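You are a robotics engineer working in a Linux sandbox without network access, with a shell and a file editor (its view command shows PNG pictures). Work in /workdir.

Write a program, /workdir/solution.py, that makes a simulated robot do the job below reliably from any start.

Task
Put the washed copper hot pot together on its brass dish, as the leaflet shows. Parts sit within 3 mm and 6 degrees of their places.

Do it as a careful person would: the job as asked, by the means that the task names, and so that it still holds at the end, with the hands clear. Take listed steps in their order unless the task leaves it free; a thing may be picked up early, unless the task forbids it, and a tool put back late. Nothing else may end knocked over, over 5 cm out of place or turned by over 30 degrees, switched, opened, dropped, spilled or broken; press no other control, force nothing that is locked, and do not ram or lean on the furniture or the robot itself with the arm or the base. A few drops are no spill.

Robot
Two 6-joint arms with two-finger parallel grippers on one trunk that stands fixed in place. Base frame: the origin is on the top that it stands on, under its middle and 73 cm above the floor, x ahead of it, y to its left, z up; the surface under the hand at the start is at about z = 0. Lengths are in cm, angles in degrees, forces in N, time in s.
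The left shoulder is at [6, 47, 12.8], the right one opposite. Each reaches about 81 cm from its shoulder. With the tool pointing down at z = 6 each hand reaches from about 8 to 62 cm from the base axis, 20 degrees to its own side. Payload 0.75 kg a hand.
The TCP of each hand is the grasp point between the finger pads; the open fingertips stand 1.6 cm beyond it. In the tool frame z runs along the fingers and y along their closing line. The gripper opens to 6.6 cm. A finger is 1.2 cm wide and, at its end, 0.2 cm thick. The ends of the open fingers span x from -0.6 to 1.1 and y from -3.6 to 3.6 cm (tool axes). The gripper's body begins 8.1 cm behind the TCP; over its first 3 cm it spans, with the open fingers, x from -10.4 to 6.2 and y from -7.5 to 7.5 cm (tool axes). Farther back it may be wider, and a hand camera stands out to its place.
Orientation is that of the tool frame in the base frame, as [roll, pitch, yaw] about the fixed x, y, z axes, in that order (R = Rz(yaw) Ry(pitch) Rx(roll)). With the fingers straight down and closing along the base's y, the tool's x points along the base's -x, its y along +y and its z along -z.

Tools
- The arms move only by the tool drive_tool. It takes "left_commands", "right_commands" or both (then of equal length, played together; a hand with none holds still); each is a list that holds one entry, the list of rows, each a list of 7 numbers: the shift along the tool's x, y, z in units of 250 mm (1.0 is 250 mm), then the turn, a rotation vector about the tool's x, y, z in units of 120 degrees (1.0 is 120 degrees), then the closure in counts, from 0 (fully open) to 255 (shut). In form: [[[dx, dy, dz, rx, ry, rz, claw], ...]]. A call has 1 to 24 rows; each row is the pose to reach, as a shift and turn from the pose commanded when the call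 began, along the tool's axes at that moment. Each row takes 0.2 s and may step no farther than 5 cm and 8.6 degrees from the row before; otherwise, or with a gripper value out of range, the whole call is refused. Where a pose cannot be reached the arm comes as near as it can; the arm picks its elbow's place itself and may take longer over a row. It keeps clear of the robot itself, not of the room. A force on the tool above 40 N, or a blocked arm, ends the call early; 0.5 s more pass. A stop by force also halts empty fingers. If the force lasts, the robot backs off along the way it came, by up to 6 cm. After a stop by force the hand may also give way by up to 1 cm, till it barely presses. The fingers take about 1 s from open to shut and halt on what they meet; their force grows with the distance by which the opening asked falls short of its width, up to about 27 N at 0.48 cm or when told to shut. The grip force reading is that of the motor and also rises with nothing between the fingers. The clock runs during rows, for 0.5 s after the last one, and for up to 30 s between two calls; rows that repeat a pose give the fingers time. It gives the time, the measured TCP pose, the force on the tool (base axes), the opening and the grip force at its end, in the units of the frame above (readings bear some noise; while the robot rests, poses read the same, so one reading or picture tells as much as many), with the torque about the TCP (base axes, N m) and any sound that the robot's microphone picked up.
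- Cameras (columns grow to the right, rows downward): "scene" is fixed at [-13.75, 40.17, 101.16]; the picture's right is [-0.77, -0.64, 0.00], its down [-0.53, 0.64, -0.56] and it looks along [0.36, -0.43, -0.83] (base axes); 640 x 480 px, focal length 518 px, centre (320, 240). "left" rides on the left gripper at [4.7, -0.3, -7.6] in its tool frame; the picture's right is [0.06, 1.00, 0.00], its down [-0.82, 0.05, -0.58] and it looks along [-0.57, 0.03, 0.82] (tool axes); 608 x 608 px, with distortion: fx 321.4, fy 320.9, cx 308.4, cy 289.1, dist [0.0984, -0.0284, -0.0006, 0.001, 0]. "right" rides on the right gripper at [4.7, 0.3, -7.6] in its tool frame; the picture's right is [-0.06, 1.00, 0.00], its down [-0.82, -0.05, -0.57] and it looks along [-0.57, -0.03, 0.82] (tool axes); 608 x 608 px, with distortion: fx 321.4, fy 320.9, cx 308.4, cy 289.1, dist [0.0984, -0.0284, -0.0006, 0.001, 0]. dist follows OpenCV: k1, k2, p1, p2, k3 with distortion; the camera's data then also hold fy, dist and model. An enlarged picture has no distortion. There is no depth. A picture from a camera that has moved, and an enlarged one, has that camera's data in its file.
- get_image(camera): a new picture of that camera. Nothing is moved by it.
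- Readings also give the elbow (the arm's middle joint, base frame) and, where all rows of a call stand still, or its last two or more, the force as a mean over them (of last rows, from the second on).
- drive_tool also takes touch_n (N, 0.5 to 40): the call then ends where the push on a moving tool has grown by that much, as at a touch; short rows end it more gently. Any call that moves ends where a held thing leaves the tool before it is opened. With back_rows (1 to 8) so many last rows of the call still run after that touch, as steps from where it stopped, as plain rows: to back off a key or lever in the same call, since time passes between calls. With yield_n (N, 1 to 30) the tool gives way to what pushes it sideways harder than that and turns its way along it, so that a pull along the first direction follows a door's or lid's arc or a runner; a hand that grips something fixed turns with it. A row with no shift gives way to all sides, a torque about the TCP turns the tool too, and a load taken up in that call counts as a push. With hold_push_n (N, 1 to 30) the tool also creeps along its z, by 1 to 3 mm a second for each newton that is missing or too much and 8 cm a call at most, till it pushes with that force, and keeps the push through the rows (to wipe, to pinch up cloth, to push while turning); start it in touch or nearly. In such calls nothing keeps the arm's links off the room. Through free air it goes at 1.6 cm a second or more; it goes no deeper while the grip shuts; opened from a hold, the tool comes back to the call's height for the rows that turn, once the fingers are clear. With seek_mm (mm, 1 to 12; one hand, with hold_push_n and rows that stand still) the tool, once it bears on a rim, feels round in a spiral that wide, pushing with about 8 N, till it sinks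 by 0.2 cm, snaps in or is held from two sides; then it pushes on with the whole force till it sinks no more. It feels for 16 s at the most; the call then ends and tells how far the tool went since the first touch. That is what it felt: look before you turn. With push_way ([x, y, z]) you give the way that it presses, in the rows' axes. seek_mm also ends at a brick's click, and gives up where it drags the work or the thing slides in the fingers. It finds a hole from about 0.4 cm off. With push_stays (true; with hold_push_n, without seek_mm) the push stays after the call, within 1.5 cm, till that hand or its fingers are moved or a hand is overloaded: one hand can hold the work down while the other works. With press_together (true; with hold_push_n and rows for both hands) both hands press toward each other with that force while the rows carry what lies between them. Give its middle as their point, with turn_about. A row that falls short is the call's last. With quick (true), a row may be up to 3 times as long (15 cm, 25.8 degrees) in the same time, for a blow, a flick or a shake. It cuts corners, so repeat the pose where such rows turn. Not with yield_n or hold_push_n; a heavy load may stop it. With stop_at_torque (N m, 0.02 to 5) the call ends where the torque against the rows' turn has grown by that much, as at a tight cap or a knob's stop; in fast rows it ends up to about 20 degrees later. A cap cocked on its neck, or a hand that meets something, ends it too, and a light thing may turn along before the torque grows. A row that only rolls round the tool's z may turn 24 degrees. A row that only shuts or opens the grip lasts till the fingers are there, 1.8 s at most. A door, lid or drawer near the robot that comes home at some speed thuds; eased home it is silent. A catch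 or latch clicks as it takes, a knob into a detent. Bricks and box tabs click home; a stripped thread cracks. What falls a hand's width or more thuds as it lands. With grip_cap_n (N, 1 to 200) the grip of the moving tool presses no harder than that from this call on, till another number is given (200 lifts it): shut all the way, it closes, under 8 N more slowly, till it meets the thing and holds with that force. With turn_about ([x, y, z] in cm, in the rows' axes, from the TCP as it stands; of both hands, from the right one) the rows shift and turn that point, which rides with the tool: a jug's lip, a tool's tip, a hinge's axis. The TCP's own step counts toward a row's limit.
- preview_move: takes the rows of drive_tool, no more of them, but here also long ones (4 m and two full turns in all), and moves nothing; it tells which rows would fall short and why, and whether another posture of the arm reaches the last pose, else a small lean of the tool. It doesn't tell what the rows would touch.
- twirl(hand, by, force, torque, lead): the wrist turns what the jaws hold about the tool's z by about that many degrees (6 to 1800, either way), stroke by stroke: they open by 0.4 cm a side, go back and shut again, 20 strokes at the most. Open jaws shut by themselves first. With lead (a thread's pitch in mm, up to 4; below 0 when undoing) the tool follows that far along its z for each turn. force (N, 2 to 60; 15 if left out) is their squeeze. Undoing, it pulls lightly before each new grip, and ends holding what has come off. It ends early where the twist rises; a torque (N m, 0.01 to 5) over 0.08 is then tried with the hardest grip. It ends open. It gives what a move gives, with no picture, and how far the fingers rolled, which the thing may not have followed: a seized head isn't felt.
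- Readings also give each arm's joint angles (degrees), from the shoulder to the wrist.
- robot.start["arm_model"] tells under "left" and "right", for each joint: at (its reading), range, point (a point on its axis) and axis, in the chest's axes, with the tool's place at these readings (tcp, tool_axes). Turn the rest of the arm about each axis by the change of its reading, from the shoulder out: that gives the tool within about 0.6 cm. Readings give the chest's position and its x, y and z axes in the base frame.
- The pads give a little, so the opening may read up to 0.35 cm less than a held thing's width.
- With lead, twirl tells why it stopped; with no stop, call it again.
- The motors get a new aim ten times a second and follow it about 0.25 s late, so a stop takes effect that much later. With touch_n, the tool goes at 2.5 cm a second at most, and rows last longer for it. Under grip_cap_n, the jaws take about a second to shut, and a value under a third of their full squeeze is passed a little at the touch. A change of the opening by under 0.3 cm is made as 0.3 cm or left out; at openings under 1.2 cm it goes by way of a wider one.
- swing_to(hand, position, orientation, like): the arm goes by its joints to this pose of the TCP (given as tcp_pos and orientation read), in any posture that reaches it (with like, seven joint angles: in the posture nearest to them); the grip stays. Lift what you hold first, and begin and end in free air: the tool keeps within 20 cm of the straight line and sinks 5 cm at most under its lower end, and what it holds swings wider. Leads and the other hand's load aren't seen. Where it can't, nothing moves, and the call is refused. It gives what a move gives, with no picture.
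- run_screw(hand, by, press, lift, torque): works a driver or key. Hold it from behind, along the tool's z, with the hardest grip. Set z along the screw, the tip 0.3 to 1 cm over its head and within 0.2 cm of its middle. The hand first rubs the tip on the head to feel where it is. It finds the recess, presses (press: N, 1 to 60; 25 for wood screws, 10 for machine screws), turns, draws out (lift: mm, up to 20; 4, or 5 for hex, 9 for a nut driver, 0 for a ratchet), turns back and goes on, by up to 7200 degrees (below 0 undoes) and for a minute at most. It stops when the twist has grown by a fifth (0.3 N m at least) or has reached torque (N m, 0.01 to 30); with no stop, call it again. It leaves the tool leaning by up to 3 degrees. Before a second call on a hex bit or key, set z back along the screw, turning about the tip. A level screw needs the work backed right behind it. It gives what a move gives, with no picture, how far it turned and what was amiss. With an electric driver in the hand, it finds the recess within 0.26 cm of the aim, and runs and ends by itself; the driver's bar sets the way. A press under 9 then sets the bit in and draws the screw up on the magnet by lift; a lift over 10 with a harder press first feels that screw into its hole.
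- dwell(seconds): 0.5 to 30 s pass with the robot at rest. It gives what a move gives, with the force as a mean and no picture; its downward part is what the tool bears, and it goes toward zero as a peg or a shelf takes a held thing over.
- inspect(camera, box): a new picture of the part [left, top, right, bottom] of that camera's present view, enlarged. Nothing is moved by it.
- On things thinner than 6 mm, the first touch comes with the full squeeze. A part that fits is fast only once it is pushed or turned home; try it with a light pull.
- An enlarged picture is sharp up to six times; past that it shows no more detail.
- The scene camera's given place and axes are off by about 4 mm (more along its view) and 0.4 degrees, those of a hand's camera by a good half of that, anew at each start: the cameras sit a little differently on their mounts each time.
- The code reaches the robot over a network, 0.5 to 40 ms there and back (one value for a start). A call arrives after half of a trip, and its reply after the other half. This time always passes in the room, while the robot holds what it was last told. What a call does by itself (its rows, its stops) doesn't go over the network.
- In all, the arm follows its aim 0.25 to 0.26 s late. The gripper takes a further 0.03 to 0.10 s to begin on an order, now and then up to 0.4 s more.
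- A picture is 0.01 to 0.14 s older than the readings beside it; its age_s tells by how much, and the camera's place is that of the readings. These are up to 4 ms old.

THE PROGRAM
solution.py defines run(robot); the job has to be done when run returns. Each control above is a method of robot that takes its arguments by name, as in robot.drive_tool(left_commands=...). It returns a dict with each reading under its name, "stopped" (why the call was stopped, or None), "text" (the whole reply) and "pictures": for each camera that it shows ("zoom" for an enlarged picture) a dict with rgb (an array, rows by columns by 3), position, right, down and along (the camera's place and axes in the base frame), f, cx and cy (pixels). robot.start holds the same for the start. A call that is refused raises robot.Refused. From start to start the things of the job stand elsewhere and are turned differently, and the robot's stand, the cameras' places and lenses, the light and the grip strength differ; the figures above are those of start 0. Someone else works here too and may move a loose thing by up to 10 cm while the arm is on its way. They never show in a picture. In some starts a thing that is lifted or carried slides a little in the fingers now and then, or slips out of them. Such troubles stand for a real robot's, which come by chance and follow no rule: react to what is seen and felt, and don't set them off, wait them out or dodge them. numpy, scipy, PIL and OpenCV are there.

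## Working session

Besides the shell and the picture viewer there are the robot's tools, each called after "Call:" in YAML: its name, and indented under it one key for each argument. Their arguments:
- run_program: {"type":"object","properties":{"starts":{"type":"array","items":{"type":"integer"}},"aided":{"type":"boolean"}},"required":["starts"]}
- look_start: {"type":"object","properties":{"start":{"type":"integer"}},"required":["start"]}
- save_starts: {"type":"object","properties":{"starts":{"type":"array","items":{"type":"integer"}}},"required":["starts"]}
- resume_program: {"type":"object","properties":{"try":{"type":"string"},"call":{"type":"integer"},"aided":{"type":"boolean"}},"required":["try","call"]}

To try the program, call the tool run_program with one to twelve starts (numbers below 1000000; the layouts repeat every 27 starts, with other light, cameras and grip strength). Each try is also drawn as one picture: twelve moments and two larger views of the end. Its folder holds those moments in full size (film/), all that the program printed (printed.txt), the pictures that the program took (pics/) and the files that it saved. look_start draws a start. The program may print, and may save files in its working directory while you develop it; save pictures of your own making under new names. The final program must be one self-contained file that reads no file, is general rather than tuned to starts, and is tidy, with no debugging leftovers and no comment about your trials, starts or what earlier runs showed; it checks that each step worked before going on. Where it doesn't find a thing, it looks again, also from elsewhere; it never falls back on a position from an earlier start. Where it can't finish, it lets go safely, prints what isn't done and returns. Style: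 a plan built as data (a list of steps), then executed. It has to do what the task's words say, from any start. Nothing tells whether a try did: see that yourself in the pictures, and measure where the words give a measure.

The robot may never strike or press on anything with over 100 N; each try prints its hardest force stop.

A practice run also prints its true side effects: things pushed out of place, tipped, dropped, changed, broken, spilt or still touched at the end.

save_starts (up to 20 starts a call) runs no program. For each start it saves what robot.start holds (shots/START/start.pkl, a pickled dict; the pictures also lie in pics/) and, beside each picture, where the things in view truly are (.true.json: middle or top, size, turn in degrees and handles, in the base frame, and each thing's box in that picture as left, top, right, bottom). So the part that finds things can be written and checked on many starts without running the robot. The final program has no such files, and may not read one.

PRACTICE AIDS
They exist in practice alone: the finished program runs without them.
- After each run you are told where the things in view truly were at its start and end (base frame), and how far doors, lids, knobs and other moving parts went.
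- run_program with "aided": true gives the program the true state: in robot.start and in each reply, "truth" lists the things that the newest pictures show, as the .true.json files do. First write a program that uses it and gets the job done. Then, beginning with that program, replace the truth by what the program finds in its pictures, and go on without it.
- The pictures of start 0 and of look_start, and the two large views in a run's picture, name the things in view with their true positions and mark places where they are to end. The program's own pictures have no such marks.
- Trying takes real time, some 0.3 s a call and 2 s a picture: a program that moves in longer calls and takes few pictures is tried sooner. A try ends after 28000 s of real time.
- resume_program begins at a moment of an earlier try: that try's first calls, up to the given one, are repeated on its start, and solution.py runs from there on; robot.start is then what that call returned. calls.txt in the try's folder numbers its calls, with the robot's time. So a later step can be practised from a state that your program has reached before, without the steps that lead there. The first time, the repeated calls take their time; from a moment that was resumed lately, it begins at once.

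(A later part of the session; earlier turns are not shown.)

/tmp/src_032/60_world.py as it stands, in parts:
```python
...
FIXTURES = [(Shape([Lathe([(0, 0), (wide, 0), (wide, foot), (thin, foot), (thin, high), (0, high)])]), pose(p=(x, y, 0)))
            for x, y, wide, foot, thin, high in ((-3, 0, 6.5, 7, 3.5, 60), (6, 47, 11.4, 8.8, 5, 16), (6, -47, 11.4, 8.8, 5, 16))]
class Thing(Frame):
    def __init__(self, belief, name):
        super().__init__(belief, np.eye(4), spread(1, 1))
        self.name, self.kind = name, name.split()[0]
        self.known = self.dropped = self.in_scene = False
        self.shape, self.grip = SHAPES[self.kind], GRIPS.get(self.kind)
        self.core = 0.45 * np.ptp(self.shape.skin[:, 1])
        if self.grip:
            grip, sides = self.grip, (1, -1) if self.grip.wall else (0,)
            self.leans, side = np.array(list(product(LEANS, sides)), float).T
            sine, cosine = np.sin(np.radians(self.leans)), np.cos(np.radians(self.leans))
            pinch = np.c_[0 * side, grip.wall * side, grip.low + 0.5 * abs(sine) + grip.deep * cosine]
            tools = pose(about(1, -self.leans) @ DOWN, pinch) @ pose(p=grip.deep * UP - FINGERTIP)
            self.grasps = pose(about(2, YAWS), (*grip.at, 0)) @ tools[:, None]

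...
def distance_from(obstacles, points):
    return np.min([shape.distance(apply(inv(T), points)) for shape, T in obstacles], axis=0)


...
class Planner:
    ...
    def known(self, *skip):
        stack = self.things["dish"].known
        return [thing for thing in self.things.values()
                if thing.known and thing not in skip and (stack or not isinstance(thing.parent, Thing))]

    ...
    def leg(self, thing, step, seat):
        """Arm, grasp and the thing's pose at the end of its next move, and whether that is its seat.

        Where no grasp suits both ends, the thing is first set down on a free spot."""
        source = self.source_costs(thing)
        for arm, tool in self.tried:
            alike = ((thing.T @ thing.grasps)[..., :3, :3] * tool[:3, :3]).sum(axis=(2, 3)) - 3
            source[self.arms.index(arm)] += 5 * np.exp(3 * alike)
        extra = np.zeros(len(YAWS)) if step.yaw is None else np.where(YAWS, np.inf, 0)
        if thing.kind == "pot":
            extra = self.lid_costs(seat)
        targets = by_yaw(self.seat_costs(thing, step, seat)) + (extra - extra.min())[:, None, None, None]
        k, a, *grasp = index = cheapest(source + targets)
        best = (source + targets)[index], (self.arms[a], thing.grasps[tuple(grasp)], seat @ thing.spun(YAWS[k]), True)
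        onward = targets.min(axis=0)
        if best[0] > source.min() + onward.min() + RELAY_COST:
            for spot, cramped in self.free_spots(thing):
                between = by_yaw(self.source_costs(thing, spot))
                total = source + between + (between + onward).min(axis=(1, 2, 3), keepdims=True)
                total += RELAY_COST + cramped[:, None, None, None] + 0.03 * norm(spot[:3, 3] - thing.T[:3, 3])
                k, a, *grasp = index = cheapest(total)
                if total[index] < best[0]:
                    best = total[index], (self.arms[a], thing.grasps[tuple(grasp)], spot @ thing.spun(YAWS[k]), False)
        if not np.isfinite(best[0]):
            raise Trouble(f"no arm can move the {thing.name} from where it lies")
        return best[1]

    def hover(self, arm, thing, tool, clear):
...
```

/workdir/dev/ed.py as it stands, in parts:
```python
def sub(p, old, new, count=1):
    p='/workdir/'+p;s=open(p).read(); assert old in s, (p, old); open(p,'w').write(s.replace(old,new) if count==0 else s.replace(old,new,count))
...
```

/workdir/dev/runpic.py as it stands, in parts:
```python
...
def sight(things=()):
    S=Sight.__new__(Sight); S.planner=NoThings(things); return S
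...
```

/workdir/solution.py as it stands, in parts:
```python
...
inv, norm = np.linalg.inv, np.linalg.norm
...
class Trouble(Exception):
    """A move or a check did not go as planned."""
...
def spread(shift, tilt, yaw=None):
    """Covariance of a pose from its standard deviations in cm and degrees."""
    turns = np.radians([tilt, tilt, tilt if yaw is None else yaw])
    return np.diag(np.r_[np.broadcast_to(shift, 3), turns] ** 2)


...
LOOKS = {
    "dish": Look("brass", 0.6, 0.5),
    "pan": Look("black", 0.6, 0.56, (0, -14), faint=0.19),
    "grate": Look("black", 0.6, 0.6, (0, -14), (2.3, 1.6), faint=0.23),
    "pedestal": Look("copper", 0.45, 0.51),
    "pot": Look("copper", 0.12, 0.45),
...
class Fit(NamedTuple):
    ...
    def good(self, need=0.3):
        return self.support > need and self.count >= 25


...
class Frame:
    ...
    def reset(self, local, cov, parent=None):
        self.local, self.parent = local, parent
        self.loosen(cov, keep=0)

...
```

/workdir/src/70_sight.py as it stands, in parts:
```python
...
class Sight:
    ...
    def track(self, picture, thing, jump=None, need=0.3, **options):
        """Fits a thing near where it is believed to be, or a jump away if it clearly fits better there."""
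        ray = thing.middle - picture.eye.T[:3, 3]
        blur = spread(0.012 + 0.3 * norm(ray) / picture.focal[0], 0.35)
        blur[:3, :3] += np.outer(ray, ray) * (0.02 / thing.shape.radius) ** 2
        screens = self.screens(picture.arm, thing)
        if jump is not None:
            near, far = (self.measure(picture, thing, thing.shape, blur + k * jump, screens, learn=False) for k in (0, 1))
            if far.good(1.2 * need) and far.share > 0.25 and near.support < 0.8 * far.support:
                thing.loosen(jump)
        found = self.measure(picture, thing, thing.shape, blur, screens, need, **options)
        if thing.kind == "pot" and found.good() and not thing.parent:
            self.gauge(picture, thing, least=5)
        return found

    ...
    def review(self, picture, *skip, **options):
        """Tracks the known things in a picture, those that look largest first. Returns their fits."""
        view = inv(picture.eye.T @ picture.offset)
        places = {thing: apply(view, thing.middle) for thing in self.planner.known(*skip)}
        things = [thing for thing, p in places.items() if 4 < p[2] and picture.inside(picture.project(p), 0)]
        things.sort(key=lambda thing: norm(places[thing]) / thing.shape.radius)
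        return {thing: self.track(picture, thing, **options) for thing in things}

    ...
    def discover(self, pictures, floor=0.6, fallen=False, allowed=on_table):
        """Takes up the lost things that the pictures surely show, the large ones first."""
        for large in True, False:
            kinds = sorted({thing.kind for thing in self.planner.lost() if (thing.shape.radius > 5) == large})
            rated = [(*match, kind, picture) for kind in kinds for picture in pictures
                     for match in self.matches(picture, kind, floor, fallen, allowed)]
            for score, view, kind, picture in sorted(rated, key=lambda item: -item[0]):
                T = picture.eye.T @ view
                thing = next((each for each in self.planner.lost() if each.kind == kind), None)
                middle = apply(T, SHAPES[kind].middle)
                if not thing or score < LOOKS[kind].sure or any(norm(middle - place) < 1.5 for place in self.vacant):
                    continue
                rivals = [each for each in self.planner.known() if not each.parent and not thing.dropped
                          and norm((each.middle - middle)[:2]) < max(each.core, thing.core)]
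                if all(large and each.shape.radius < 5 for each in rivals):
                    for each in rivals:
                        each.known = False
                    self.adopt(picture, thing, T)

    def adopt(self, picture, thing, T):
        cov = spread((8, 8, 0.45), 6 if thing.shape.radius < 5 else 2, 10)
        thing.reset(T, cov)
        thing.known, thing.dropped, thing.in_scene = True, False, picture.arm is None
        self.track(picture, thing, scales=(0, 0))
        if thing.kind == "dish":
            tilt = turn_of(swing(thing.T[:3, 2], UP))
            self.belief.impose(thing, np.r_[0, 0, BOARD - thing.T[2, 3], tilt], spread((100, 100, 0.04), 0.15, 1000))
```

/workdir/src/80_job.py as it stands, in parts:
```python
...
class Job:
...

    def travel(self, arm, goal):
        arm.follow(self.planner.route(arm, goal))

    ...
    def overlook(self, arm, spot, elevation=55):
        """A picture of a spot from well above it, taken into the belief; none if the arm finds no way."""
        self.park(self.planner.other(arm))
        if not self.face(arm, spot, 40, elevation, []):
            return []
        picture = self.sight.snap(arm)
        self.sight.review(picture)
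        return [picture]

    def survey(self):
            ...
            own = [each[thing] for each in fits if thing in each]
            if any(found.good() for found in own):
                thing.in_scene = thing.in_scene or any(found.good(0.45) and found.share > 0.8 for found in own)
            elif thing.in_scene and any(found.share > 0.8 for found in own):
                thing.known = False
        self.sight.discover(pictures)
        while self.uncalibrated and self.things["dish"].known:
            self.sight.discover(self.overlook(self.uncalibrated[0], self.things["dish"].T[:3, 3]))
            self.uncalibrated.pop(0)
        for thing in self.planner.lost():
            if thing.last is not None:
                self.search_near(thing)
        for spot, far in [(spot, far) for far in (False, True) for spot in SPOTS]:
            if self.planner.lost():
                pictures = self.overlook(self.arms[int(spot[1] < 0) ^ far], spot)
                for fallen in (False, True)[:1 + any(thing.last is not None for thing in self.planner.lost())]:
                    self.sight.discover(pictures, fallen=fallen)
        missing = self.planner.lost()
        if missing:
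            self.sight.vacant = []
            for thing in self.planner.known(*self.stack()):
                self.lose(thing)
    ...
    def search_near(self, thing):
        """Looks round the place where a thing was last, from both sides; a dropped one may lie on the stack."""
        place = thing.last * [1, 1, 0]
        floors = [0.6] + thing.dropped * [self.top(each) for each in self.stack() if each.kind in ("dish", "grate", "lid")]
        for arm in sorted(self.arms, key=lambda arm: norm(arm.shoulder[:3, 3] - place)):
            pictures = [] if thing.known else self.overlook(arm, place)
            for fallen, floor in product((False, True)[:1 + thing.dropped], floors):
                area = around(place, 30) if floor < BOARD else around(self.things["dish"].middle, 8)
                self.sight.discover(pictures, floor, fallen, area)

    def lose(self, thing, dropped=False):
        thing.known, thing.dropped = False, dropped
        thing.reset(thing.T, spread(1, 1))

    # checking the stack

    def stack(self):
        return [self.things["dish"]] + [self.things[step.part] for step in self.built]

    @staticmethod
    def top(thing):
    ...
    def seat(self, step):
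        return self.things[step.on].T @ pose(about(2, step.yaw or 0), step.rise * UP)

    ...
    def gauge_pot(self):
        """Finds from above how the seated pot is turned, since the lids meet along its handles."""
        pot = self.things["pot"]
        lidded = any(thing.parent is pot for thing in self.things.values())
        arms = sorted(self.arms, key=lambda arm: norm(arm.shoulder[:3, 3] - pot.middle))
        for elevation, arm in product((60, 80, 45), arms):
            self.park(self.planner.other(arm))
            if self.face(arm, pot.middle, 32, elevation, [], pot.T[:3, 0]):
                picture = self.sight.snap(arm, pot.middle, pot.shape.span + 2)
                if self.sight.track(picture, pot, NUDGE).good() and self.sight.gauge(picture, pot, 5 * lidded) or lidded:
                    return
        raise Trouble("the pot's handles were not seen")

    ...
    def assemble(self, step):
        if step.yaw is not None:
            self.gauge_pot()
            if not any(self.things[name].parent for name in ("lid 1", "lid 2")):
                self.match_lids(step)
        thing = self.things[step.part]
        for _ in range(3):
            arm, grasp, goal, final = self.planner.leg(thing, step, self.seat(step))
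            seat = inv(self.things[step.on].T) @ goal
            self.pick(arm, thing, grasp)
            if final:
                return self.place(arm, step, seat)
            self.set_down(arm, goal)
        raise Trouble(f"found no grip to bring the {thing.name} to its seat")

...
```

```bash
cd /workdir && python3 - <<'EOF'
import sys; sys.path.insert(0,'dev')
from ed import *
sub('src/60_world.py','self.known = self.dropped = self.in_scene = False','self.known = self.dropped = self.in_scene = self.checked = False')
sub('src/70_sight.py','''        if thing.kind == "pot" and found.good() and not thing.parent:''','''        thing.checked |= bool(picture.arm) and found.good()
        if thing.kind == "pot" and found.good() and not thing.parent:''')
sub('src/70_sight.py','''        thing.known, thing.dropped, thing.in_scene = True, False, picture.arm is None
''','''        thing.known, thing.dropped, thing.checked, thing.in_scene = True, False, False, picture.arm is None
''')
sub('src/70_sight.py','''                if not thing or score < LOOKS[kind].sure or any(norm(middle - place) < 1.5 for place in self.vacant):
                    continue
''','''                ruled_out = distance_from(FIXTURES, middle) < 0.5 or any(norm(middle - place) < 1.5 for place in self.vacant)
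                if not thing or score < LOOKS[kind].sure or ruled_out:
                    continue
''')
sub('src/80_job.py','''        self.sight.review(picture)
        return [picture]
''','''        for thing, found in self.sight.review(picture).items():
            if not thing.checked and found.share > 0.8 and found.support < 0.22:
                self.dismiss(thing)
        return [picture]
''')
sub('src/80_job.py','''            self.uncalibrated.pop(0)
''','''            self.uncalibrated.pop(0)
        for thing in self.planner.known():
            if thing.known and not thing.checked:
                self.sight.discover(self.overlook(self.nearest(thing.middle)[0], thing.middle))
                thing.checked = True
''')
sub('src/80_job.py','''        for arm in sorted(self.arms, key=lambda arm: norm(arm.shoulder[:3, 3] - place)):
''','''        for arm in self.nearest(place):
''')
sub('src/80_job.py','''        arms = sorted(self.arms, key=lambda arm: norm(arm.shoulder[:3, 3] - pot.middle))
        for elevation, arm in product((60, 80, 45), arms):
''','''        for elevation, arm in product((60, 80, 45), self.nearest(pot.middle)):
''')
sub('src/80_job.py','''    def travel(self, arm, goal):
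''','''    def nearest(self, point):
        return sorted(self.arms, key=lambda arm: norm(arm.shoulder[:3, 3] - point))

    def travel(self, arm, goal):
''')
sub('src/80_job.py','''        thing.reset(thing.T, spread(1, 1))

''','''        thing.reset(thing.T, spread(1, 1))

    def dismiss(self, thing):
        """Takes what was found for something else, so that the search goes on elsewhere."""
        self.sight.vacant.append(thing.middle)
        self.lose(thing)

''')
sub('src/80_job.py','''            arm, grasp, goal, final = self.planner.leg(thing, step, self.seat(step))
''','''            leg = self.planner.leg(thing, step, self.seat(step))
            if leg is None:
                self.dismiss(thing)
                raise Trouble(f"no arm can move the {thing.name} from where it seems to lie")
            arm, grasp, goal, final = leg
''')
sub('src/60_world.py','''        if not np.isfinite(best[0]):
            raise Trouble(f"no arm can move the {thing.name} from where it lies")
        return best[1]
''','''        return best[1] if np.isfinite(best[0]) else None
''')
sub('src/60_world.py','''and whether that is its seat.
''','''and whether that is its seat; or None.
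''')
EOF
python3 dev/build.py && python3 -c "import solution" && awk 'length>130' solution.py | head -3; sed -n '/def survey/,/def search_near/p' src/80_job.py
```

```text
            D.calls += 1; r = getattr(s.r, n)(**k); D.clock = r.get('clock', D.clock); D.force = [r.get(a + '_wrist_force') for a in ('left', 'right')]
            extra = [l for l in r['text'].split('\n') if l and 'joints allow' not in l and not l.startswith(('left_', 'right_', 'chest', 'clock', 'stops so far', 'stopped in'))]
    if picture.arm and good: D.fits.append(dict(call=D.calls, name=name, phase=D.phase, view=inv(cam) @ f.T, cam=cam, T=f.T, support=f.support, count=f.count, share=f.share, screens=[(next((k for k, v in SHAPES.items() if v is s), None) or s.__dict__, S) for s, S in screens]))
    def survey(self):
        """Checks that the loose things lie where they did, and searches for those that do not."""
        for arm in self.arms:
            self.park(arm)
        pictures = [self.sight.snap(None, tile, 32) for tile in TILES]
        fits = [self.sight.review(picture, *self.stack()[1:], learn=False) for picture in pictures]
        for thing in self.planner.known():
            own = [each[thing] for each in fits if thing in each]
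            if any(found.good() for found in own):
                thing.in_scene = thing.in_scene or any(found.good(0.45) and found.share > 0.8 for found in own)
            elif thing.in_scene and any(found.share > 0.8 for found in own):
                thing.known = False
        self.sight.discover(pictures)
        while self.uncalibrated and self.things["dish"].known:
            self.sight.discover(self.overlook(self.uncalibrated[0], self.things["dish"].T[:3, 3]))
            self.uncalibrated.pop(0)
        for thing in self.planner.known():
            if thing.known and not thing.checked:
                self.sight.discover(self.overlook(self.nearest(thing.middle)[0], thing.middle))
                thing.checked = True
        for thing in self.planner.lost():
            if thing.last is not None:
                self.search_near(thing)
        for spot, far in [(spot, far) for far in (False, True) for spot in SPOTS]:
            if self.planner.lost():
                pictures = self.overlook(self.arms[int(spot[1] < 0) ^ far], spot)
                for fallen in (False, True)[:1 + any(thing.last is not None for thing in self.planner.lost())]:
                    self.sight.discover(pictures, fallen=fallen)
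        missing = self.planner.lost()
        if missing:
            self.sight.vacant = []
            for thing in self.planner.known(*self.stack()):
                self.lose(thing)
            raise Trouble("not found: " + ", ".join(thing.name for thing in missing))

    def search_near(self, thing):
```

Call:
run_program:
  starts: [409,411,412,413,414,415,416,417,418,419,420,421]

```text
start 409: the program ran to its end; ended at 780 s after 395 calls; force stops 0; side effects: none; picture: runs/034_start409/film.png
truly, at the start (base frame, cm): brass dish middle [34.7, 7.3, 1.7], turned 0.0 degrees; ash pan middle [18.9, 21.6, 2.1], turned 25.0 degrees; charcoal grate middle [25.0, -12.5, 1.6], turned 134.0 degrees; copper pedestal middle [44.0, 26.7, 3.8], turned 170.0 degrees; copper pot middle [40.7, -24.5, 5.8], turned 99.0 degrees; half lid middle [43.0, 41.9, 2.3], turned 94.0 degrees; half lid middle [28.1, 35.5, 2.3], turned 54.0 degrees; chimney pipe middle [14.9, -12.5, 3.7], turned -68.0 degrees; damper middle [24.5, -32.0, 2.4], turned -142.0 degrees; white prep board middle [35.2, 9.8, 0.4], turned -92.0 degrees; hot pot leaflet middle [67.5, 13.4, 13.3], turned -91.0 degrees
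truly, at the end (base frame, cm): brass dish middle [34.7, 7.3, 1.7], turned 0.0 degrees; ash pan middle [34.7, 7.2, 2.7], turned 32.0 degrees; copper pedestal middle [34.8, 7.3, 4.4], turned 147.0 degrees; copper pot middle [34.7, 7.3, 11.6], turned -169.0 degrees; half lid middle [35.5, 3.0, 13.3], turned -169.0 degrees; half lid middle [33.8, 11.6, 13.3], turned 11.0 degrees; chimney pipe middle [34.8, 7.3, 17.7], turned -25.0 degrees; damper middle [34.8, 7.3, 21.8], turned -26.0 degrees
Setback: the grate left the fingers.
The hot pot stands assembled on its dish.
calls 395 pics 147 wall 740 cpu 61 clock 779.7

start 411: the program ran to its end; ended at 930 s after 447 calls; force stops 0; side effects: none; picture: runs/034_start411/film.png
truly, at the start (base frame, cm): brass dish middle [31.7, -21.5, 1.7], turned 123.0 degrees; ash pan middle [17.3, 1.1, 1.9], turned -170.0 degrees; charcoal grate middle [10.5, -21.5, 0.8], turned 126.0 degrees; copper pedestal middle [36.2, -1.0, 3.8], turned 96.0 degrees; copper pot middle [40.0, -46.5, 5.8], turned -90.0 degrees; half lid middle [49.0, 18.1, 2.3], turned -93.0 degrees; half lid middle [23.4, 17.0, 2.3], turned -171.0 degrees; chimney pipe middle [21.4, -48.0, 4.1], turned -90.0 degrees; damper middle [16.8, -59.8, 2.1], turned 40.0 degrees; white prep board middle [35.5, -21.0, 0.4], turned -90.0 degrees
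truly, at the end (base frame, cm): brass dish middle [31.7, -21.5, 1.7], turned 122.0 degrees; ash pan middle [31.8, -21.5, 2.7], turned 73.0 degrees; copper pedestal middle [31.8, -21.4, 4.4], turned 142.0 degrees; copper pot middle [31.7, -21.5, 11.6], turned -62.0 degrees; half lid middle [27.8, -23.5, 13.3], turned 118.0 degrees; half lid middle [35.6, -19.4, 13.3], turned -62.0 degrees; chimney pipe middle [31.8, -21.4, 17.7], turned -47.0 degrees; damper middle [31.8, -21.5, 21.8], turned -84.0 degrees; white prep board middle [35.5, -21.0, 0.4], turned -90.0 degrees
Setback: the pedestal left the fingers.
Setback: the lid 1 left the fingers.
The hot pot stands assembled on its dish.
calls 447 pics 155 wall 806 cpu 73 clock 930.0

start 412: the program ran to its end; ended at 820 s after 398 calls; force stops 0; side effects: none; picture: runs/034_start412/film.png
truly, at the start (base frame, cm): brass dish middle [41.6, 8.0, 1.7], turned 12.0 degrees; ash pan middle [16.6, 8.3, 1.8], turned 17.0 degrees; charcoal grate middle [18.1, -28.3, 1.6], turned 97.0 degrees; copper pedestal middle [46.7, 25.0, 3.8], turned -49.0 degrees; copper pot middle [42.9, -18.4, 5.8], turned 79.0 degrees; half lid middle [47.2, 44.5, 2.3], turned -30.0 degrees; half lid middle [17.1, 26.0, 2.2], turned -40.0 degrees; chimney pipe middle [12.9, -5.3, 3.3], turned -70.0 degrees; damper middle [6.0, -13.8, 1.6], turned 47.0 degrees; white prep board middle [35.5, 9.0, 0.4], turned -90.0 degrees; hot pot leaflet middle [66.1, 6.1, 13.3], turned -91.0 degrees
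truly, at the end (base frame, cm): brass dish middle [41.6, 8.0, 1.7], turned 12.0 degrees; ash pan middle [41.6, 8.0, 2.7], turned 136.0 degrees; copper pedestal middle [41.6, 7.9, 4.4], turned -80.0 degrees; copper pot middle [41.6, 7.8, 11.6], turned -150.0 degrees; half lid middle [43.7, 4.0, 13.3], turned -150.0 degrees; half lid middle [39.3, 11.7, 13.3], turned 31.0 degrees; chimney pipe middle [41.6, 7.9, 17.7], turned -23.0 degrees; damper middle [41.6, 8.0, 21.8], turned 123.0 degrees
The hot pot stands assembled on its dish.
calls 398 pics 130 wall 702 cpu 54 clock 820.0

start 413: the program ran to its end; ended at 787 s after 393 calls; force stops 0; side effects: none; picture: runs/034_start413/film.png
truly, at the start (base frame, cm): brass dish middle [37.6, -19.4, 1.7], turned 176.0 degrees; ash pan middle [13.7, 11.0, 1.8], turned 2.0 degrees; charcoal grate middle [18.6, -24.2, 1.6], turned -84.0 degrees; copper pedestal middle [30.8, -1.3, 3.8], turned -34.0 degrees; copper pot middle [39.4, -42.4, 5.8], turned -88.0 degrees; half lid middle [42.0, 23.1, 2.3], turned -62.0 degrees; half lid middle [20.4, 25.5, 2.3], turned -127.0 degrees; chimney pipe middle [20.0, -37.2, 4.1], turned -36.0 degrees; damper middle [20.2, -55.0, 2.4], turned -87.0 degrees; white prep board middle [33.8, -17.2, 0.4], turned -88.0 degrees; hot pot leaflet middle [65.7, -12.0, 13.3], turned -90.0 degrees
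truly, at the end (base frame, cm): brass dish middle [37.6, -19.4, 1.7], turned 176.0 degrees; ash pan middle [37.7, -19.4, 2.7], turned -81.0 degrees; copper pedestal middle [37.6, -19.3, 4.4], turned -60.0 degrees; copper pot middle [37.5, -19.4, 11.6], turned 6.0 degrees; half lid middle [37.0, -15.0, 13.3], turned 6.0 degrees; half lid middle [38.0, -23.7, 13.3], turned -174.0 degrees; chimney pipe middle [37.6, -19.4, 17.7], turned -30.0 degrees; damper middle [37.6, -19.4, 21.8], turned -21.0 degrees; white prep board middle [33.8, -17.2, 0.4], turned -88.0 degrees
Setback: the fingers did not close on the pan.
The hot pot stands assembled on its dish.
calls 393 pics 145 wall 721 cpu 58 clock 787.2

start 414: the program ran to its end; ended at 815 s after 404 calls; force stops 0; side effects: none; picture: runs/034_start414/film.png
truly, at the start (base frame, cm): brass dish middle [35.6, 6.6, 1.7], turned 98.0 degrees; ash pan middle [17.5, -0.3, 1.9], turned 166.0 degrees; charcoal grate middle [17.4, 13.5, 1.3], turned 173.0 degrees; copper pedestal middle [43.6, 24.5, 3.8], turned 25.0 degrees; copper pot middle [40.5, -15.1, 5.8], turned -90.0 degrees; half lid middle [43.3, 46.4, 2.3], turned -179.0 degrees; half lid middle [24.8, 38.4, 2.3], turned -68.0 degrees; chimney pipe middle [26.5, -11.1, 4.1], turned 30.0 degrees; damper middle [20.4, -36.4, 2.2], turned -48.0 degrees; white prep board middle [36.0, 10.4, 0.4], turned -90.0 degrees; hot pot leaflet middle [67.3, 7.1, 13.3], turned -89.0 degrees
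truly, at the end (base frame, cm): brass dish middle [35.6, 6.6, 1.7], turned 98.0 degrees; copper pedestal middle [35.6, 6.7, 4.4], turned 4.0 degrees; copper pot middle [35.7, 6.7, 11.6], turned -144.0 degrees; half lid middle [38.2, 3.1, 13.3], turned -144.0 degrees; half lid middle [33.0, 10.3, 13.3], turned 36.0 degrees; chimney pipe middle [35.6, 6.6, 17.7], turned 6.0 degrees; damper middle [35.6, 6.5, 21.8], turned 122.0 degrees
The hot pot stands assembled on its dish.
calls 404 pics 143 wall 769 cpu 59 clock 814.9

start 415: the program ran to its end; ended at 802 s after 393 calls; force stops 0; side effects: none; picture: runs/034_start415/film.png
truly, at the start (base frame, cm): brass dish middle [34.6, 7.9, 1.7], turned 76.0 degrees; ash pan middle [21.9, 24.8, 2.1], turned -124.0 degrees; charcoal grate middle [19.8, -6.9, 1.6], turned 173.0 degrees; copper pedestal middle [46.6, 29.2, 3.8], turned -14.0 degrees; copper pot middle [39.3, -28.5, 5.8], turned 66.0 degrees; half lid middle [35.1, 50.4, 2.3], turned 24.0 degrees; half lid middle [23.8, 36.5, 2.3], turned -4.0 degrees; chimney pipe middle [12.8, -26.4, 3.7], turned -42.0 degrees; damper middle [17.4, -37.9, 2.1], turned -63.0 degrees; white prep board middle [33.4, 9.1, 0.4], turned -90.0 degrees; hot pot leaflet middle [64.2, 2.4, 13.3], turned -93.0 degrees
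truly, at the end (base frame, cm): brass dish middle [34.6, 7.8, 1.7], turned 76.0 degrees; copper pot middle [34.6, 7.9, 11.6], turned 27.0 degrees; half lid middle [36.6, 3.9, 13.3], turned -153.0 degrees; half lid middle [32.6, 11.8, 13.3], turned 27.0 degrees; chimney pipe middle [34.6, 7.8, 17.7], turned -164.0 degrees; damper middle [34.6, 7.9, 21.8], turned 95.0 degrees
Setback: the damper cannot be brought to its seat in this grip.
The hot pot stands assembled on its dish.
calls 393 pics 141 wall 729 cpu 59 clock 802.4

start 416: the program ran to its end; ended at 738 s after 369 calls; force stops 0; side effects: none; picture: runs/034_start416/film.png
truly, at the start (base frame, cm): brass dish middle [29.2, 3.4, 1.7], turned -38.0 degrees; charcoal grate middle [25.5, -12.8, 1.6], turned -89.0 degrees; copper pedestal middle [38.1, 25.4, 3.8], turned 127.0 degrees; copper pot middle [42.8, -25.0, 5.8], turned 76.0 degrees; half lid middle [48.0, 37.5, 2.3], turned -177.0 degrees; half lid middle [22.6, 41.4, 2.3], turned 27.0 degrees; chimney pipe middle [15.2, -16.3, 3.7], turned -153.0 degrees; damper middle [26.3, -36.0, 2.4], turned -89.0 degrees; white prep board middle [35.0, 6.4, 0.4], turned -89.0 degrees; hot pot leaflet middle [66.3, 8.1, 13.3], turned -92.0 degrees
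truly, at the end (base frame, cm): brass dish middle [29.2, 3.4, 1.7], turned -38.0 degrees; ash pan middle [29.2, 3.4, 2.7], turned 119.0 degrees; copper pedestal middle [29.2, 3.4, 4.4], turned 88.0 degrees; copper pot middle [29.3, 3.4, 11.6], turned 36.0 degrees; half lid middle [31.9, -0.3, 13.3], turned -145.0 degrees; half lid middle [26.7, 6.9, 13.3], turned 36.0 degrees; chimney pipe middle [29.2, 3.3, 17.7], turned 94.0 degrees; damper middle [29.2, 3.3, 21.8], turned 52.0 degrees
The hot pot stands assembled on its dish.
calls 369 pics 135 wall 702 cpu 53 clock 737.9

start 417: the program ran to its end; ended at 1048 s after 472 calls; force stops 0; side effects: none; picture: runs/034_start417/film.png
truly, at the start (base frame, cm): brass dish middle [40.3, 9.9, 1.7], turned 156.0 degrees; ash pan middle [21.3, 16.0, 2.1], turned -153.0 degrees; charcoal grate middle [22.5, -31.9, 1.6], turned -44.0 degrees; copper pedestal middle [39.2, 27.2, 3.8], turned 1.0 degrees; copper pot middle [38.9, -28.3, 5.8], turned -90.0 degrees; half lid middle [42.1, 47.8, 2.3], turned -49.0 degrees; half lid middle [14.6, 30.5, 2.0], turned 95.0 degrees; chimney pipe middle [19.9, -18.3, 4.1], turned 88.0 degrees; damper middle [16.5, -9.7, 2.1], turned -114.0 degrees; white prep board middle [35.0, 6.7, 0.4], turned -89.0 degrees; hot pot leaflet middle [65.8, 3.9, 13.3], turned -91.0 degrees
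truly, at the end (base frame, cm): brass dish middle [40.3, 9.9, 1.7], turned 156.0 degrees; copper pedestal middle [40.2, 9.9, 4.4], turned -18.0 degrees; copper pot middle [40.2, 9.8, 11.6], turned -80.0 degrees; half lid middle [35.8, 9.0, 13.3], turned 101.0 degrees; half lid middle [44.5, 10.6, 13.3], turned -80.0 degrees; chimney pipe middle [40.2, 9.8, 17.7], turned 112.0 degrees; damper middle [40.1, 9.7, 21.8], turned -74.0 degrees
Setback: not found: damper.
The hot pot stands assembled on its dish.
calls 472 pics 156 wall 884 cpu 110 clock 1047.9

start 418: the program ran to its end; ended at 910 s after 434 calls; force stops 0; side effects: none; picture: runs/034_start418/film.png
truly, at the start (base frame, cm): brass dish middle [35.4, -7.7, 1.7], turned -144.0 degrees; ash pan middle [19.0, 13.0, 2.1], turned -5.0 degrees; charcoal grate middle [15.2, 2.4, 0.8], turned 82.0 degrees; copper pedestal middle [36.3, 12.2, 3.8], turned 32.0 degrees; copper pot middle [42.7, -33.0, 5.8], turned 178.0 degrees; half lid middle [51.0, 31.8, 2.3], turned -125.0 degrees; half lid middle [18.4, 32.9, 2.3], turned 47.0 degrees; chimney pipe middle [16.3, -35.3, 3.9], turned -111.0 degrees; damper middle [25.2, -33.4, 2.4], turned -16.0 degrees; white prep board middle [35.3, -4.3, 0.4], turned -91.0 degrees; hot pot leaflet middle [65.9, -0.6, 13.3], turned -90.0 degrees
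truly, at the end (base frame, cm): brass dish middle [35.4, -7.7, 1.7], turned -144.0 degrees; ash pan middle [35.5, -7.6, 2.7], turned -80.0 degrees; copper pedestal middle [35.5, -7.7, 4.4], turned -38.0 degrees; copper pot middle [35.6, -7.8, 11.6], turned -129.0 degrees; half lid middle [32.2, -5.0, 13.3], turned 51.0 degrees; half lid middle [39.0, -10.6, 13.3], turned -130.0 degrees; chimney pipe middle [35.6, -7.7, 17.7], turned 29.0 degrees; damper middle [35.5, -7.6, 21.8], turned -117.0 degrees
Setback: the fingers did not close on the pan.
The hot pot stands assembled on its dish.
calls 434 pics 153 wall 796 cpu 68 clock 909.8

start 419: the program ran to its end; ended at 791 s after 400 calls; force stops 0; side effects: none; picture: runs/034_start419/film.png
truly, at the start (base frame, cm): brass dish middle [44.6, -3.3, 1.7], turned 170.0 degrees; ash pan middle [25.5, -1.7, 2.1], turned 64.0 degrees; charcoal grate middle [28.2, -21.3, 1.6], turned -157.0 degrees; copper pedestal middle [47.3, 18.7, 3.8], turned 176.0 degrees; copper pot middle [41.7, -37.9, 5.8], turned 174.0 degrees; half lid middle [44.5, 36.8, 2.3], turned 50.0 degrees; half lid middle [23.8, 35.4, 2.3], turned -81.0 degrees; chimney pipe middle [18.8, -31.3, 4.1], turned 123.0 degrees; damper middle [16.8, -15.9, 2.1], turned -127.0 degrees; white prep board middle [35.5, -1.0, 0.4], turned -90.0 degrees; hot pot leaflet middle [66.9, -0.8, 13.3], turned -91.0 degrees
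truly, at the end (base frame, cm): brass dish middle [44.6, -3.3, 1.7], turned 170.0 degrees; copper pedestal middle [44.6, -3.2, 4.4], turned -173.0 degrees; copper pot middle [44.5, -3.2, 11.6], turned 137.0 degrees; half lid middle [41.6, -6.5, 13.3], turned 137.0 degrees; half lid middle [47.5, -0.1, 13.3], turned -43.0 degrees; chimney pipe middle [44.5, -3.4, 17.7], turned 18.0 degrees; damper middle [44.6, -3.5, 21.8], turned 101.0 degrees
The hot pot stands assembled on its dish.
calls 400 pics 152 wall 767 cpu 56 clock 791.3

start 420: the program ran to its end; ended at 741 s after 359 calls; force stops 0; side effects: none; picture: runs/034_start420/film.png
truly, at the start (base frame, cm): brass dish middle [31.1, -8.9, 1.7], turned 10.0 degrees; ash pan middle [26.4, 10.9, 2.1], turned 137.0 degrees; charcoal grate middle [13.5, -14.6, 0.8], turned 41.0 degrees; copper pedestal middle [43.4, 8.5, 3.8], turned 115.0 degrees; copper pot middle [37.2, -48.6, 5.8], turned 91.0 degrees; half lid middle [38.5, 32.4, 2.3], turned 88.0 degrees; half lid middle [18.3, 27.0, 2.3], turned -32.0 degrees; chimney pipe middle [24.1, -50.2, 4.1], turned -76.0 degrees; damper middle [15.3, -36.1, 2.1], turned 123.0 degrees
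truly, at the end (base frame, cm): brass dish middle [31.1, -8.9, 1.7], turned 10.0 degrees; ash pan middle [31.0, -8.9, 2.7], turned 71.0 degrees; copper pedestal middle [31.1, -8.9, 4.4], turned 97.0 degrees; copper pot middle [31.0, -8.8, 11.6], turned 118.0 degrees; half lid middle [34.9, -6.7, 13.3], turned -62.0 degrees; half lid middle [27.2, -10.9, 13.3], turned 118.0 degrees; chimney pipe middle [31.0, -8.7, 17.7], turned -19.0 degrees; damper middle [30.9, -8.8, 21.8], turned -60.0 degrees
The hot pot stands assembled on its dish.
calls 359 pics 126 wall 660 cpu 54 clock 740.8

start 421: the program ran to its end; ended at 896 s after 451 calls; force stops 0; side effects: none; picture: runs/034_start421/film.png
truly, at the start (base frame, cm): brass dish middle [39.6, -11.0, 1.7], turned -38.0 degrees; ash pan middle [20.7, 10.9, 2.1], turned 87.0 degrees; charcoal grate middle [22.9, -16.6, 1.6], turned 136.0 degrees; copper pedestal middle [30.3, 8.4, 3.8], turned 90.0 degrees; copper pot middle [41.0, -35.6, 5.8], turned -90.0 degrees; half lid middle [48.7, 22.0, 2.3], turned 145.0 degrees; half lid middle [24.6, 32.1, 2.3], turned -144.0 degrees; chimney pipe middle [27.5, -36.5, 4.1], turned -36.0 degrees; damper middle [23.4, -49.9, 2.4], turned 85.0 degrees; white prep board middle [36.3, -10.1, 0.4], turned -90.0 degrees; hot pot leaflet middle [66.9, -9.6, 13.3], turned -90.0 degrees
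truly, at the end (base frame, cm): brass dish middle [39.7, -11.0, 1.7], turned -38.0 degrees; ash pan middle [39.7, -11.0, 2.7], turned 85.0 degrees; copper pedestal middle [39.8, -10.9, 4.4], turned 52.0 degrees; copper pot middle [39.7, -11.0, 11.6], turned 19.0 degrees; half lid middle [38.2, -6.8, 13.3], turned 19.0 degrees; half lid middle [41.2, -15.2, 13.3], turned -160.0 degrees; chimney pipe middle [39.8, -11.1, 17.7], turned -16.0 degrees; damper middle [39.8, -11.1, 21.8], turned 29.0 degrees
Setback: the grate does not sit right.
The hot pot stands assembled on its dish.
calls 451 pics 162 wall 808 cpu 61 clock 895.8
```

```bash
cd /workdir && for s in 413 418; do echo == $s; grep -m1 -B14 -A22 "TROUBLE" runs/034_start$s/log.txt | grep -v "fit s" | cut -c1-190; grep -m3 "ADOPT pan" runs/034_start$s/log.txt; done
```

```text
== 413
[22]    fit r pipe OK  0.57/222/0.5 step [ 0.12  0.21 -0.01] [-0.1  0.5  0.5] chi 1.3 sd 0.26
[22]    fit r damper OK  0.70/136/1.0 step [-0.15  0.35  0.23] [0.2 0.6 0. ] chi 0.8 sd 0.46
[22] PICK pan right lean -20 [13.95 10.7   0.48] tilt 12 q [ 84.  49.  62.  -7.  49. -19.] t 55.4
[22]   route right 39 to [11.98  6.63 12.08] zmax 26.3 q [ 85.  36.  67.  -6.  57. -18.]
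[24]   grip 6.6 -> 6.59
[25]    fit r pan OK  0.59/401/1.0 step [-0.04  0.42 -0.3 ] [ 0.1 -0.3  0.1] chi 1.4 sd 0.45 0.59 0.59
[25]    fit r lid 1 OK  0.64/93/0.5 step [-0.02  0.1  -0.1 ] [-1.1  0.3 -0.2] chi 1.4 sd 0.26
[29]   settle 4 calls, off [ 0.04 -0.   -0.29] 0.2 sag [-0.03 -1.54 -0.57  0.85 -0.1  -0.09]
[30]    fit r pan OK  0.45/478/1.0 step [-0.02  0.06  0.02] [-0.9 -0.4 -0.2] chi 0.7 sd 0.24 0.45 0.44
[30]    fit r lid 1 OK  0.67/106/0.5 step [-0.07  0.07 -0.06] [-0.4 -0.2  0.2] chi 0.9 sd 0.17
[30]   grip 6.6 -> 6.59
[30]   settle 0 calls, off [ 0.09 -0.12 -0.31] 0.8 sag [-0.03 -1.54 -0.57  0.85 -0.1  -0.09]
[31]   glide off [-0.01  0.15  0.81] lag-sag [ 0.02  0.83 -0.08 -0.13  0.14 -0.12]
[31]   grip 6.6 -> 6.59
[31] TROUBLE in pick the fingers did not close on the pan
[31] RECOVER
[31]   grip 6.59 -> 6.59
[31]   grip 6.6 -> 6.59
[31]   grip 6.59 -> 6.59
[32]   grip 6.6 -> 6.59
[32] SURVEY
[32]   route right 33 to [ 27.   -46.99  25.81] zmax 25.8 q [  0. -17. 100.  -0.  97.   1.]
[38]    handle yaw -0.2007429301738739
[38]    handle yaw 0.2823244333267212
[7]  ADOPT pan scene [14.03 11.21  2.02] tilt 13
[38]  ADOPT pan scene [14.13 11.25  2.08] tilt 15
== 418
[41]  ADOPT pipe right [ 15.66 -35.19   4.1 ] tilt 15
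[41] PICK pan right lean -20 [18.29 12.88  0.87] tilt 0 q [79. 56. 47. -3. 54.  9.] t 112.2
[41]   route right 22 to [17.22  8.99 12.54] zmax 24.3 q [80. 43. 54. -3. 60.  9.]
[42]   grip 6.6 -> 6.6
[43]    fit r pan OK  0.64/406/1.0 step [-0.2   0.44 -0.33] [ 0.8 -0.1  0.1] chi 2.0 sd 0.32 0.64 0.64
[43]    fit r lid 2 OK  0.55/215/0.9 step [-0.04  0.11  0.07] [-0.1 -0.5  0.3] chi 1.2 sd 0.19
[43]    fit r pedestal OK  0.69/142/0.2 step [-0.07 -0.05 -0.11] [ 0.   0.7 -0.3] chi 1.5 sd 0.15
[46]   settle 3 calls, off [ 0.08 -0.   -0.02] 0.3 sag [ 0.01 -1.3   0.2   0.6  -0.23 -0.12]
[47]    fit r pan OK  0.54/480/1.0 step [-0.03  0.07 -0.07] [-0.5  0.4 -0.1] chi 0.6 sd 0.23 0.54 0.54
[47]    fit r lid 2 OK  0.57/218/0.9 step [0.   0.02 0.02] [ 0.  -0.4  0.2] chi 0.9 sd 0.15
[47]   grip 6.6 -> 6.6
[47]   settle 0 calls, off [ 0.1  -0.08  0.04] 0.8 sag [ 0.01 -1.3   0.2   0.6  -0.23 -0.12]
[48]   glide off [-0.01  0.25  0.78] lag-sag [-0.04  0.41  0.61 -0.04 -0.32 -0.08]
[48]   grip 6.6 -> 6.6
[48] TROUBLE in pick the fingers did not close on the pan
[48] RECOVER
[48]   grip 6.6 -> 6.6
[48]   grip 6.6 -> 6.6
[48]   grip 6.6 -> 6.6
[49]   grip 6.6 -> 6.6
[49] SURVEY
[49]   route right 33 to [ 26.99 -46.99  25.81] zmax 25.8 q [  1. -17. 100.  -1.  94.   5.]
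[55]    handle yaw None
[55]    handle yaw None
[7]  ADOPT pan scene [19.45 13.24  1.46] tilt 0
[55]  ADOPT pan scene [18.49 13.29  1.8 ] tilt 0
```

```bash
cd /workdir && echo == 415; grep -m1 -B22 -A4 "TROUBLE" runs/034_start415/log.txt | cut -c1-190;  grep "PICK damper" runs/034_start415/log.txt; echo == 421; grep -m1 -B42 -A6 "TROUBLE" runs/034_start421/log.txt | grep -v "fit . dish" | cut -c1-190
```

```text
== 415
[321]    fit r damper OK  0.62/233/1.0 step [-0.38 -0.26  0.05] [12.   0.   0.6] chi 3.5 sd 0.79 0.32 0.62
[323]   settle 2 calls, off [0.01 0.   0.02] 0.1 sag [-0.11 -0.06  0.28 -0.24  0.24  0.06]
[324]    fit r damper OK  0.63/242/1.0 step [-0.02  0.15  0.06] [ 0.7 -0.1 -0.1] chi 0.7 sd 0.27 0.63 0.63
[325]   grip 3.4 -> 3.38
[325]   settle 0 calls, off [ 0.04 -0.11 -0.02] 0.7 sag [-0.11 -0.06  0.28 -0.24  0.24  0.06]
[326]   glide off [-0.06 -0.09 -0.01] lag-sag [ 0.04  0.12 -0.19  0.09  0.01 -0.04]
[326]   settle 0 calls, off [-0.06 -0.09 -0.01] 0.1 sag [-0.11 -0.06  0.28 -0.24  0.24  0.06]
[327]   grip 0 -> 1.65
[329]   settle 1 calls, off [-0.03 -0.11 -0.07] 0.2 sag [ 0.1   0.03 -0.08 -0.17  0.39  0.15]
[329] PLACE damper right
[329]   route right 94 to [33.95  7.74 26.47] zmax 29.8 q [65. 39. 41. -7. 60. 11.]
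[334]   route left 22 to [30.76 16.46 29.5 ] zmax 29.5 q [-39.  -9.  99. -32.  47.  43.]
[335]   grip 6.6 -> 6.6
[336]    fit l pipe OK  0.57/436/0.7 step [-0.04  0.11  0.05] [-0.1  0.4  0. ] chi 0.9 sd 0.23
[336]    fit l lid 1 BAD 0.88/18/0.1 step [ 0.    0.02 -0.01] [-0.   0.   0.1] chi 0.4 sd 0.09
[336]    fit l lid 2 OK  0.69/91/0.4 step [ 0.05 -0.08 -0.09] [ 0.1 -0.   0.2] chi 1.0 sd 0.10
[336]    fit l damper OK  0.61/237/0.8 step [ 0.04 -0.36  0.05] [ 6.6 -3.5  0. ] chi 2.6 sd 0.30 0.61 0.61
[337]    fit r pipe OK  0.61/193/0.3 step [ 0.06 -0.   -0.03] [ 0.5 -0.1  0. ] chi 1.0 sd 0.16
[337]    fit r lid 1 OK  0.54/36/0.2 step [0.03 0.01 0.  ] [ 0.2  0.  -0.2] chi 0.8 sd 0.08
[337]    fit r lid 2 BAD 0.69/16/0.1 step [ 0.01 -0.    0.01] [ 0.  -0.1  0. ] chi 0.3 sd 0.07
[337]    fit r damper OK  0.62/187/0.8 step [-0.02  0.25  0.08] [-0.5  0.2  0. ] chi 2.0 sd 0.11
[337]   watch None rel [-0.33 -0.01  1.56] tilt 5.8 yaw -60.0 sd [0.04 0.05 0.04] misfit [0.33 1.82] []
[337] TROUBLE in place the damper cannot be brought to its seat in this grip
[337] RECOVER
[337]   grip 6.6 -> 6.6
[337]   grip 6.6 -> 6.6
[338] SETDOWN [37.5 -8.   0.8]
[318] PICK damper right lean -40 [ 17.14 -37.12   0.25] tilt 10 q [ 46.   9. 129.  -6.  72. 169.] t 630.2
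[354] PICK damper right lean -40 [37.7  -7.69  0.62] tilt 1 q [  36.   44.   77.   45.   62. -105.] t 720.9
== 421
[99]    fit l pan OK  0.53/56/0.1 step [ 0.03  0.   -0.  ] [0.  0.3 0.2] chi 1.0 sd 0.12
[99]    fit l grate OK  0.71/128/0.5 step [-0.11 -0.23 -0.04] [-1.7  1.3 -0. ] chi 2.1 sd 0.16 0.71 0.72
[100]    fit r pan OK  0.33/86/0.2 step [-0.14  0.03  0.02] [-0.1 -0.1 -0.4] chi 2.3 sd 0.09
[100]    fit r grate OK  0.67/147/0.8 step [ 0.14 -0.02 -0.03] [ 0.  -0.2  0. ] chi 3.9 sd 0.08
[100]   watch None rel [0.2  0.18 0.2 ] tilt 0.5 yaw -14.1 sd [0.03 0.04 0.02] misfit [0.27 0.23] []
[100]   centre
[101]   glide off [0.19 0.2  0.34] lag-sag [-0.01  0.07  0.56  0.02 -0.07  0.08]
[102]    fit l pan OK  0.50/78/0.2 step [-0.01 -0.04  0.01] [0.2 0.1 0.6] chi 1.0 sd 0.12
[102]    fit l grate OK  0.75/127/0.5 step [-0.1  -0.13 -0.08] [-0.7  0.6 -0. ] chi 1.2 sd 0.16 0.75 0.75
[103]    fit r pan OK  0.34/39/0.1 step [-0.   -0.15  0.04] [ 0.  -0.   0.2] chi 2.1 sd 0.08
[103]    fit r grate OK  0.70/148/0.9 step [ 0.05  0.09 -0.03] [ 0.1 -0.4  0. ] chi 1.3 sd 0.08
[103]   watch None rel [0.07 0.2  0.24] tilt 0.2 yaw -16.0 sd [0.03 0.03 0.02] misfit [0.21 0.25] []
[104]   glide off [0.03 0.37 0.48] lag-sag [-0.26  0.37  0.3  -0.04  0.24  0.03]
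[105]    fit l pan BAD 0.19/98/0.2 step [-0.04 -0.03  0.02] [ 0.3 -0.2  0.5] chi 1.6 sd 0.12
[105]    fit l grate OK  0.72/131/0.5 step [-0.02 -0.15 -0.06] [ 1.  -0.6  0. ] chi 1.2 sd 0.15 0.72 0.73
[106]    fit r pan BAD 0.60/19/0.0 step [-0.02 -0.12  0.05] [-0.1 -0.   0.2] chi 1.9 sd 0.08
[106]    fit r grate OK  0.71/148/0.9 step [ 0.04  0.07 -0.02] [ 0.2 -0.4 -0. ] chi 1.1 sd 0.08
[106]   watch None rel [-0.01  0.12  0.35] tilt 1.4 yaw -15.9 sd [0.03 0.06 0.02] misfit [0.12 0.42] []
[106]   centred [-0.08  0.13]
[106]   release
[107]   grip 6.6 -> 6.59
[108]   grip 6.6 -> 6.59
[109]    fit l pan BAD 0.29/134/0.3 step [0.   0.02 0.01] [0.2 0.3 0.3] chi 1.0 sd 0.12
[109]    fit l grate OK  0.69/193/0.7 step [ 0.04 -0.21 -0.25] [-1.7  1.5 -0.1] chi 1.8 sd 0.21 0.69 0.68
[110]    fit r pan OK  0.35/41/0.1 step [ 0.05 -0.17  0.02] [-0.2 -0.1  0.2] chi 1.7 sd 0.12
[110]    fit r grate OK  0.63/177/1.0 step [0.01 0.3  0.01] [ 0.3 -0.3 -0.9] chi 3.2 sd 0.11
[110]   watch None rel [0.1  0.31 0.23] tilt 0.6 yaw -15.9 sd [0.02 0.03 0.02] misfit [0.32 0.26] []
[111]    fit l pan OK  0.65/33/0.1 step [-0.01  0.04  0.01] [ 0.   0.1 -0.1] chi 0.4 sd 0.12
[111]    fit l grate OK  0.68/193/0.7 step [-0.06 -0.37 -0.11] [-0.2  0.1 -0.3] chi 1.9 sd 0.15 0.68 0.69
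[112]    fit r pan OK  0.36/75/0.2 step [-0.01  0.    0.01] [ 0.1 -0.   0.1] chi 0.3 sd 0.08
[112]    fit r grate OK  0.64/176/1.0 step [ 0.    0.11 -0.02] [ 0.3 -0.2 -1.9] chi 1.7 sd 0.08
[112]   watch None rel [0.1  0.29 0.23] tilt 0.6 yaw -15.9 sd [0.04 0.03 0.02] misfit [0.31 0.26] []
[112] TROUBLE in place the grate does not sit right
[112] RECOVER
[112]   grip 6.59 -> 6.59
[112]   grip 6.6 -> 6.59
[112]   grip 6.59 -> 6.59
[113]   grip 6.6 -> 6.59
[113] SURVEY
```

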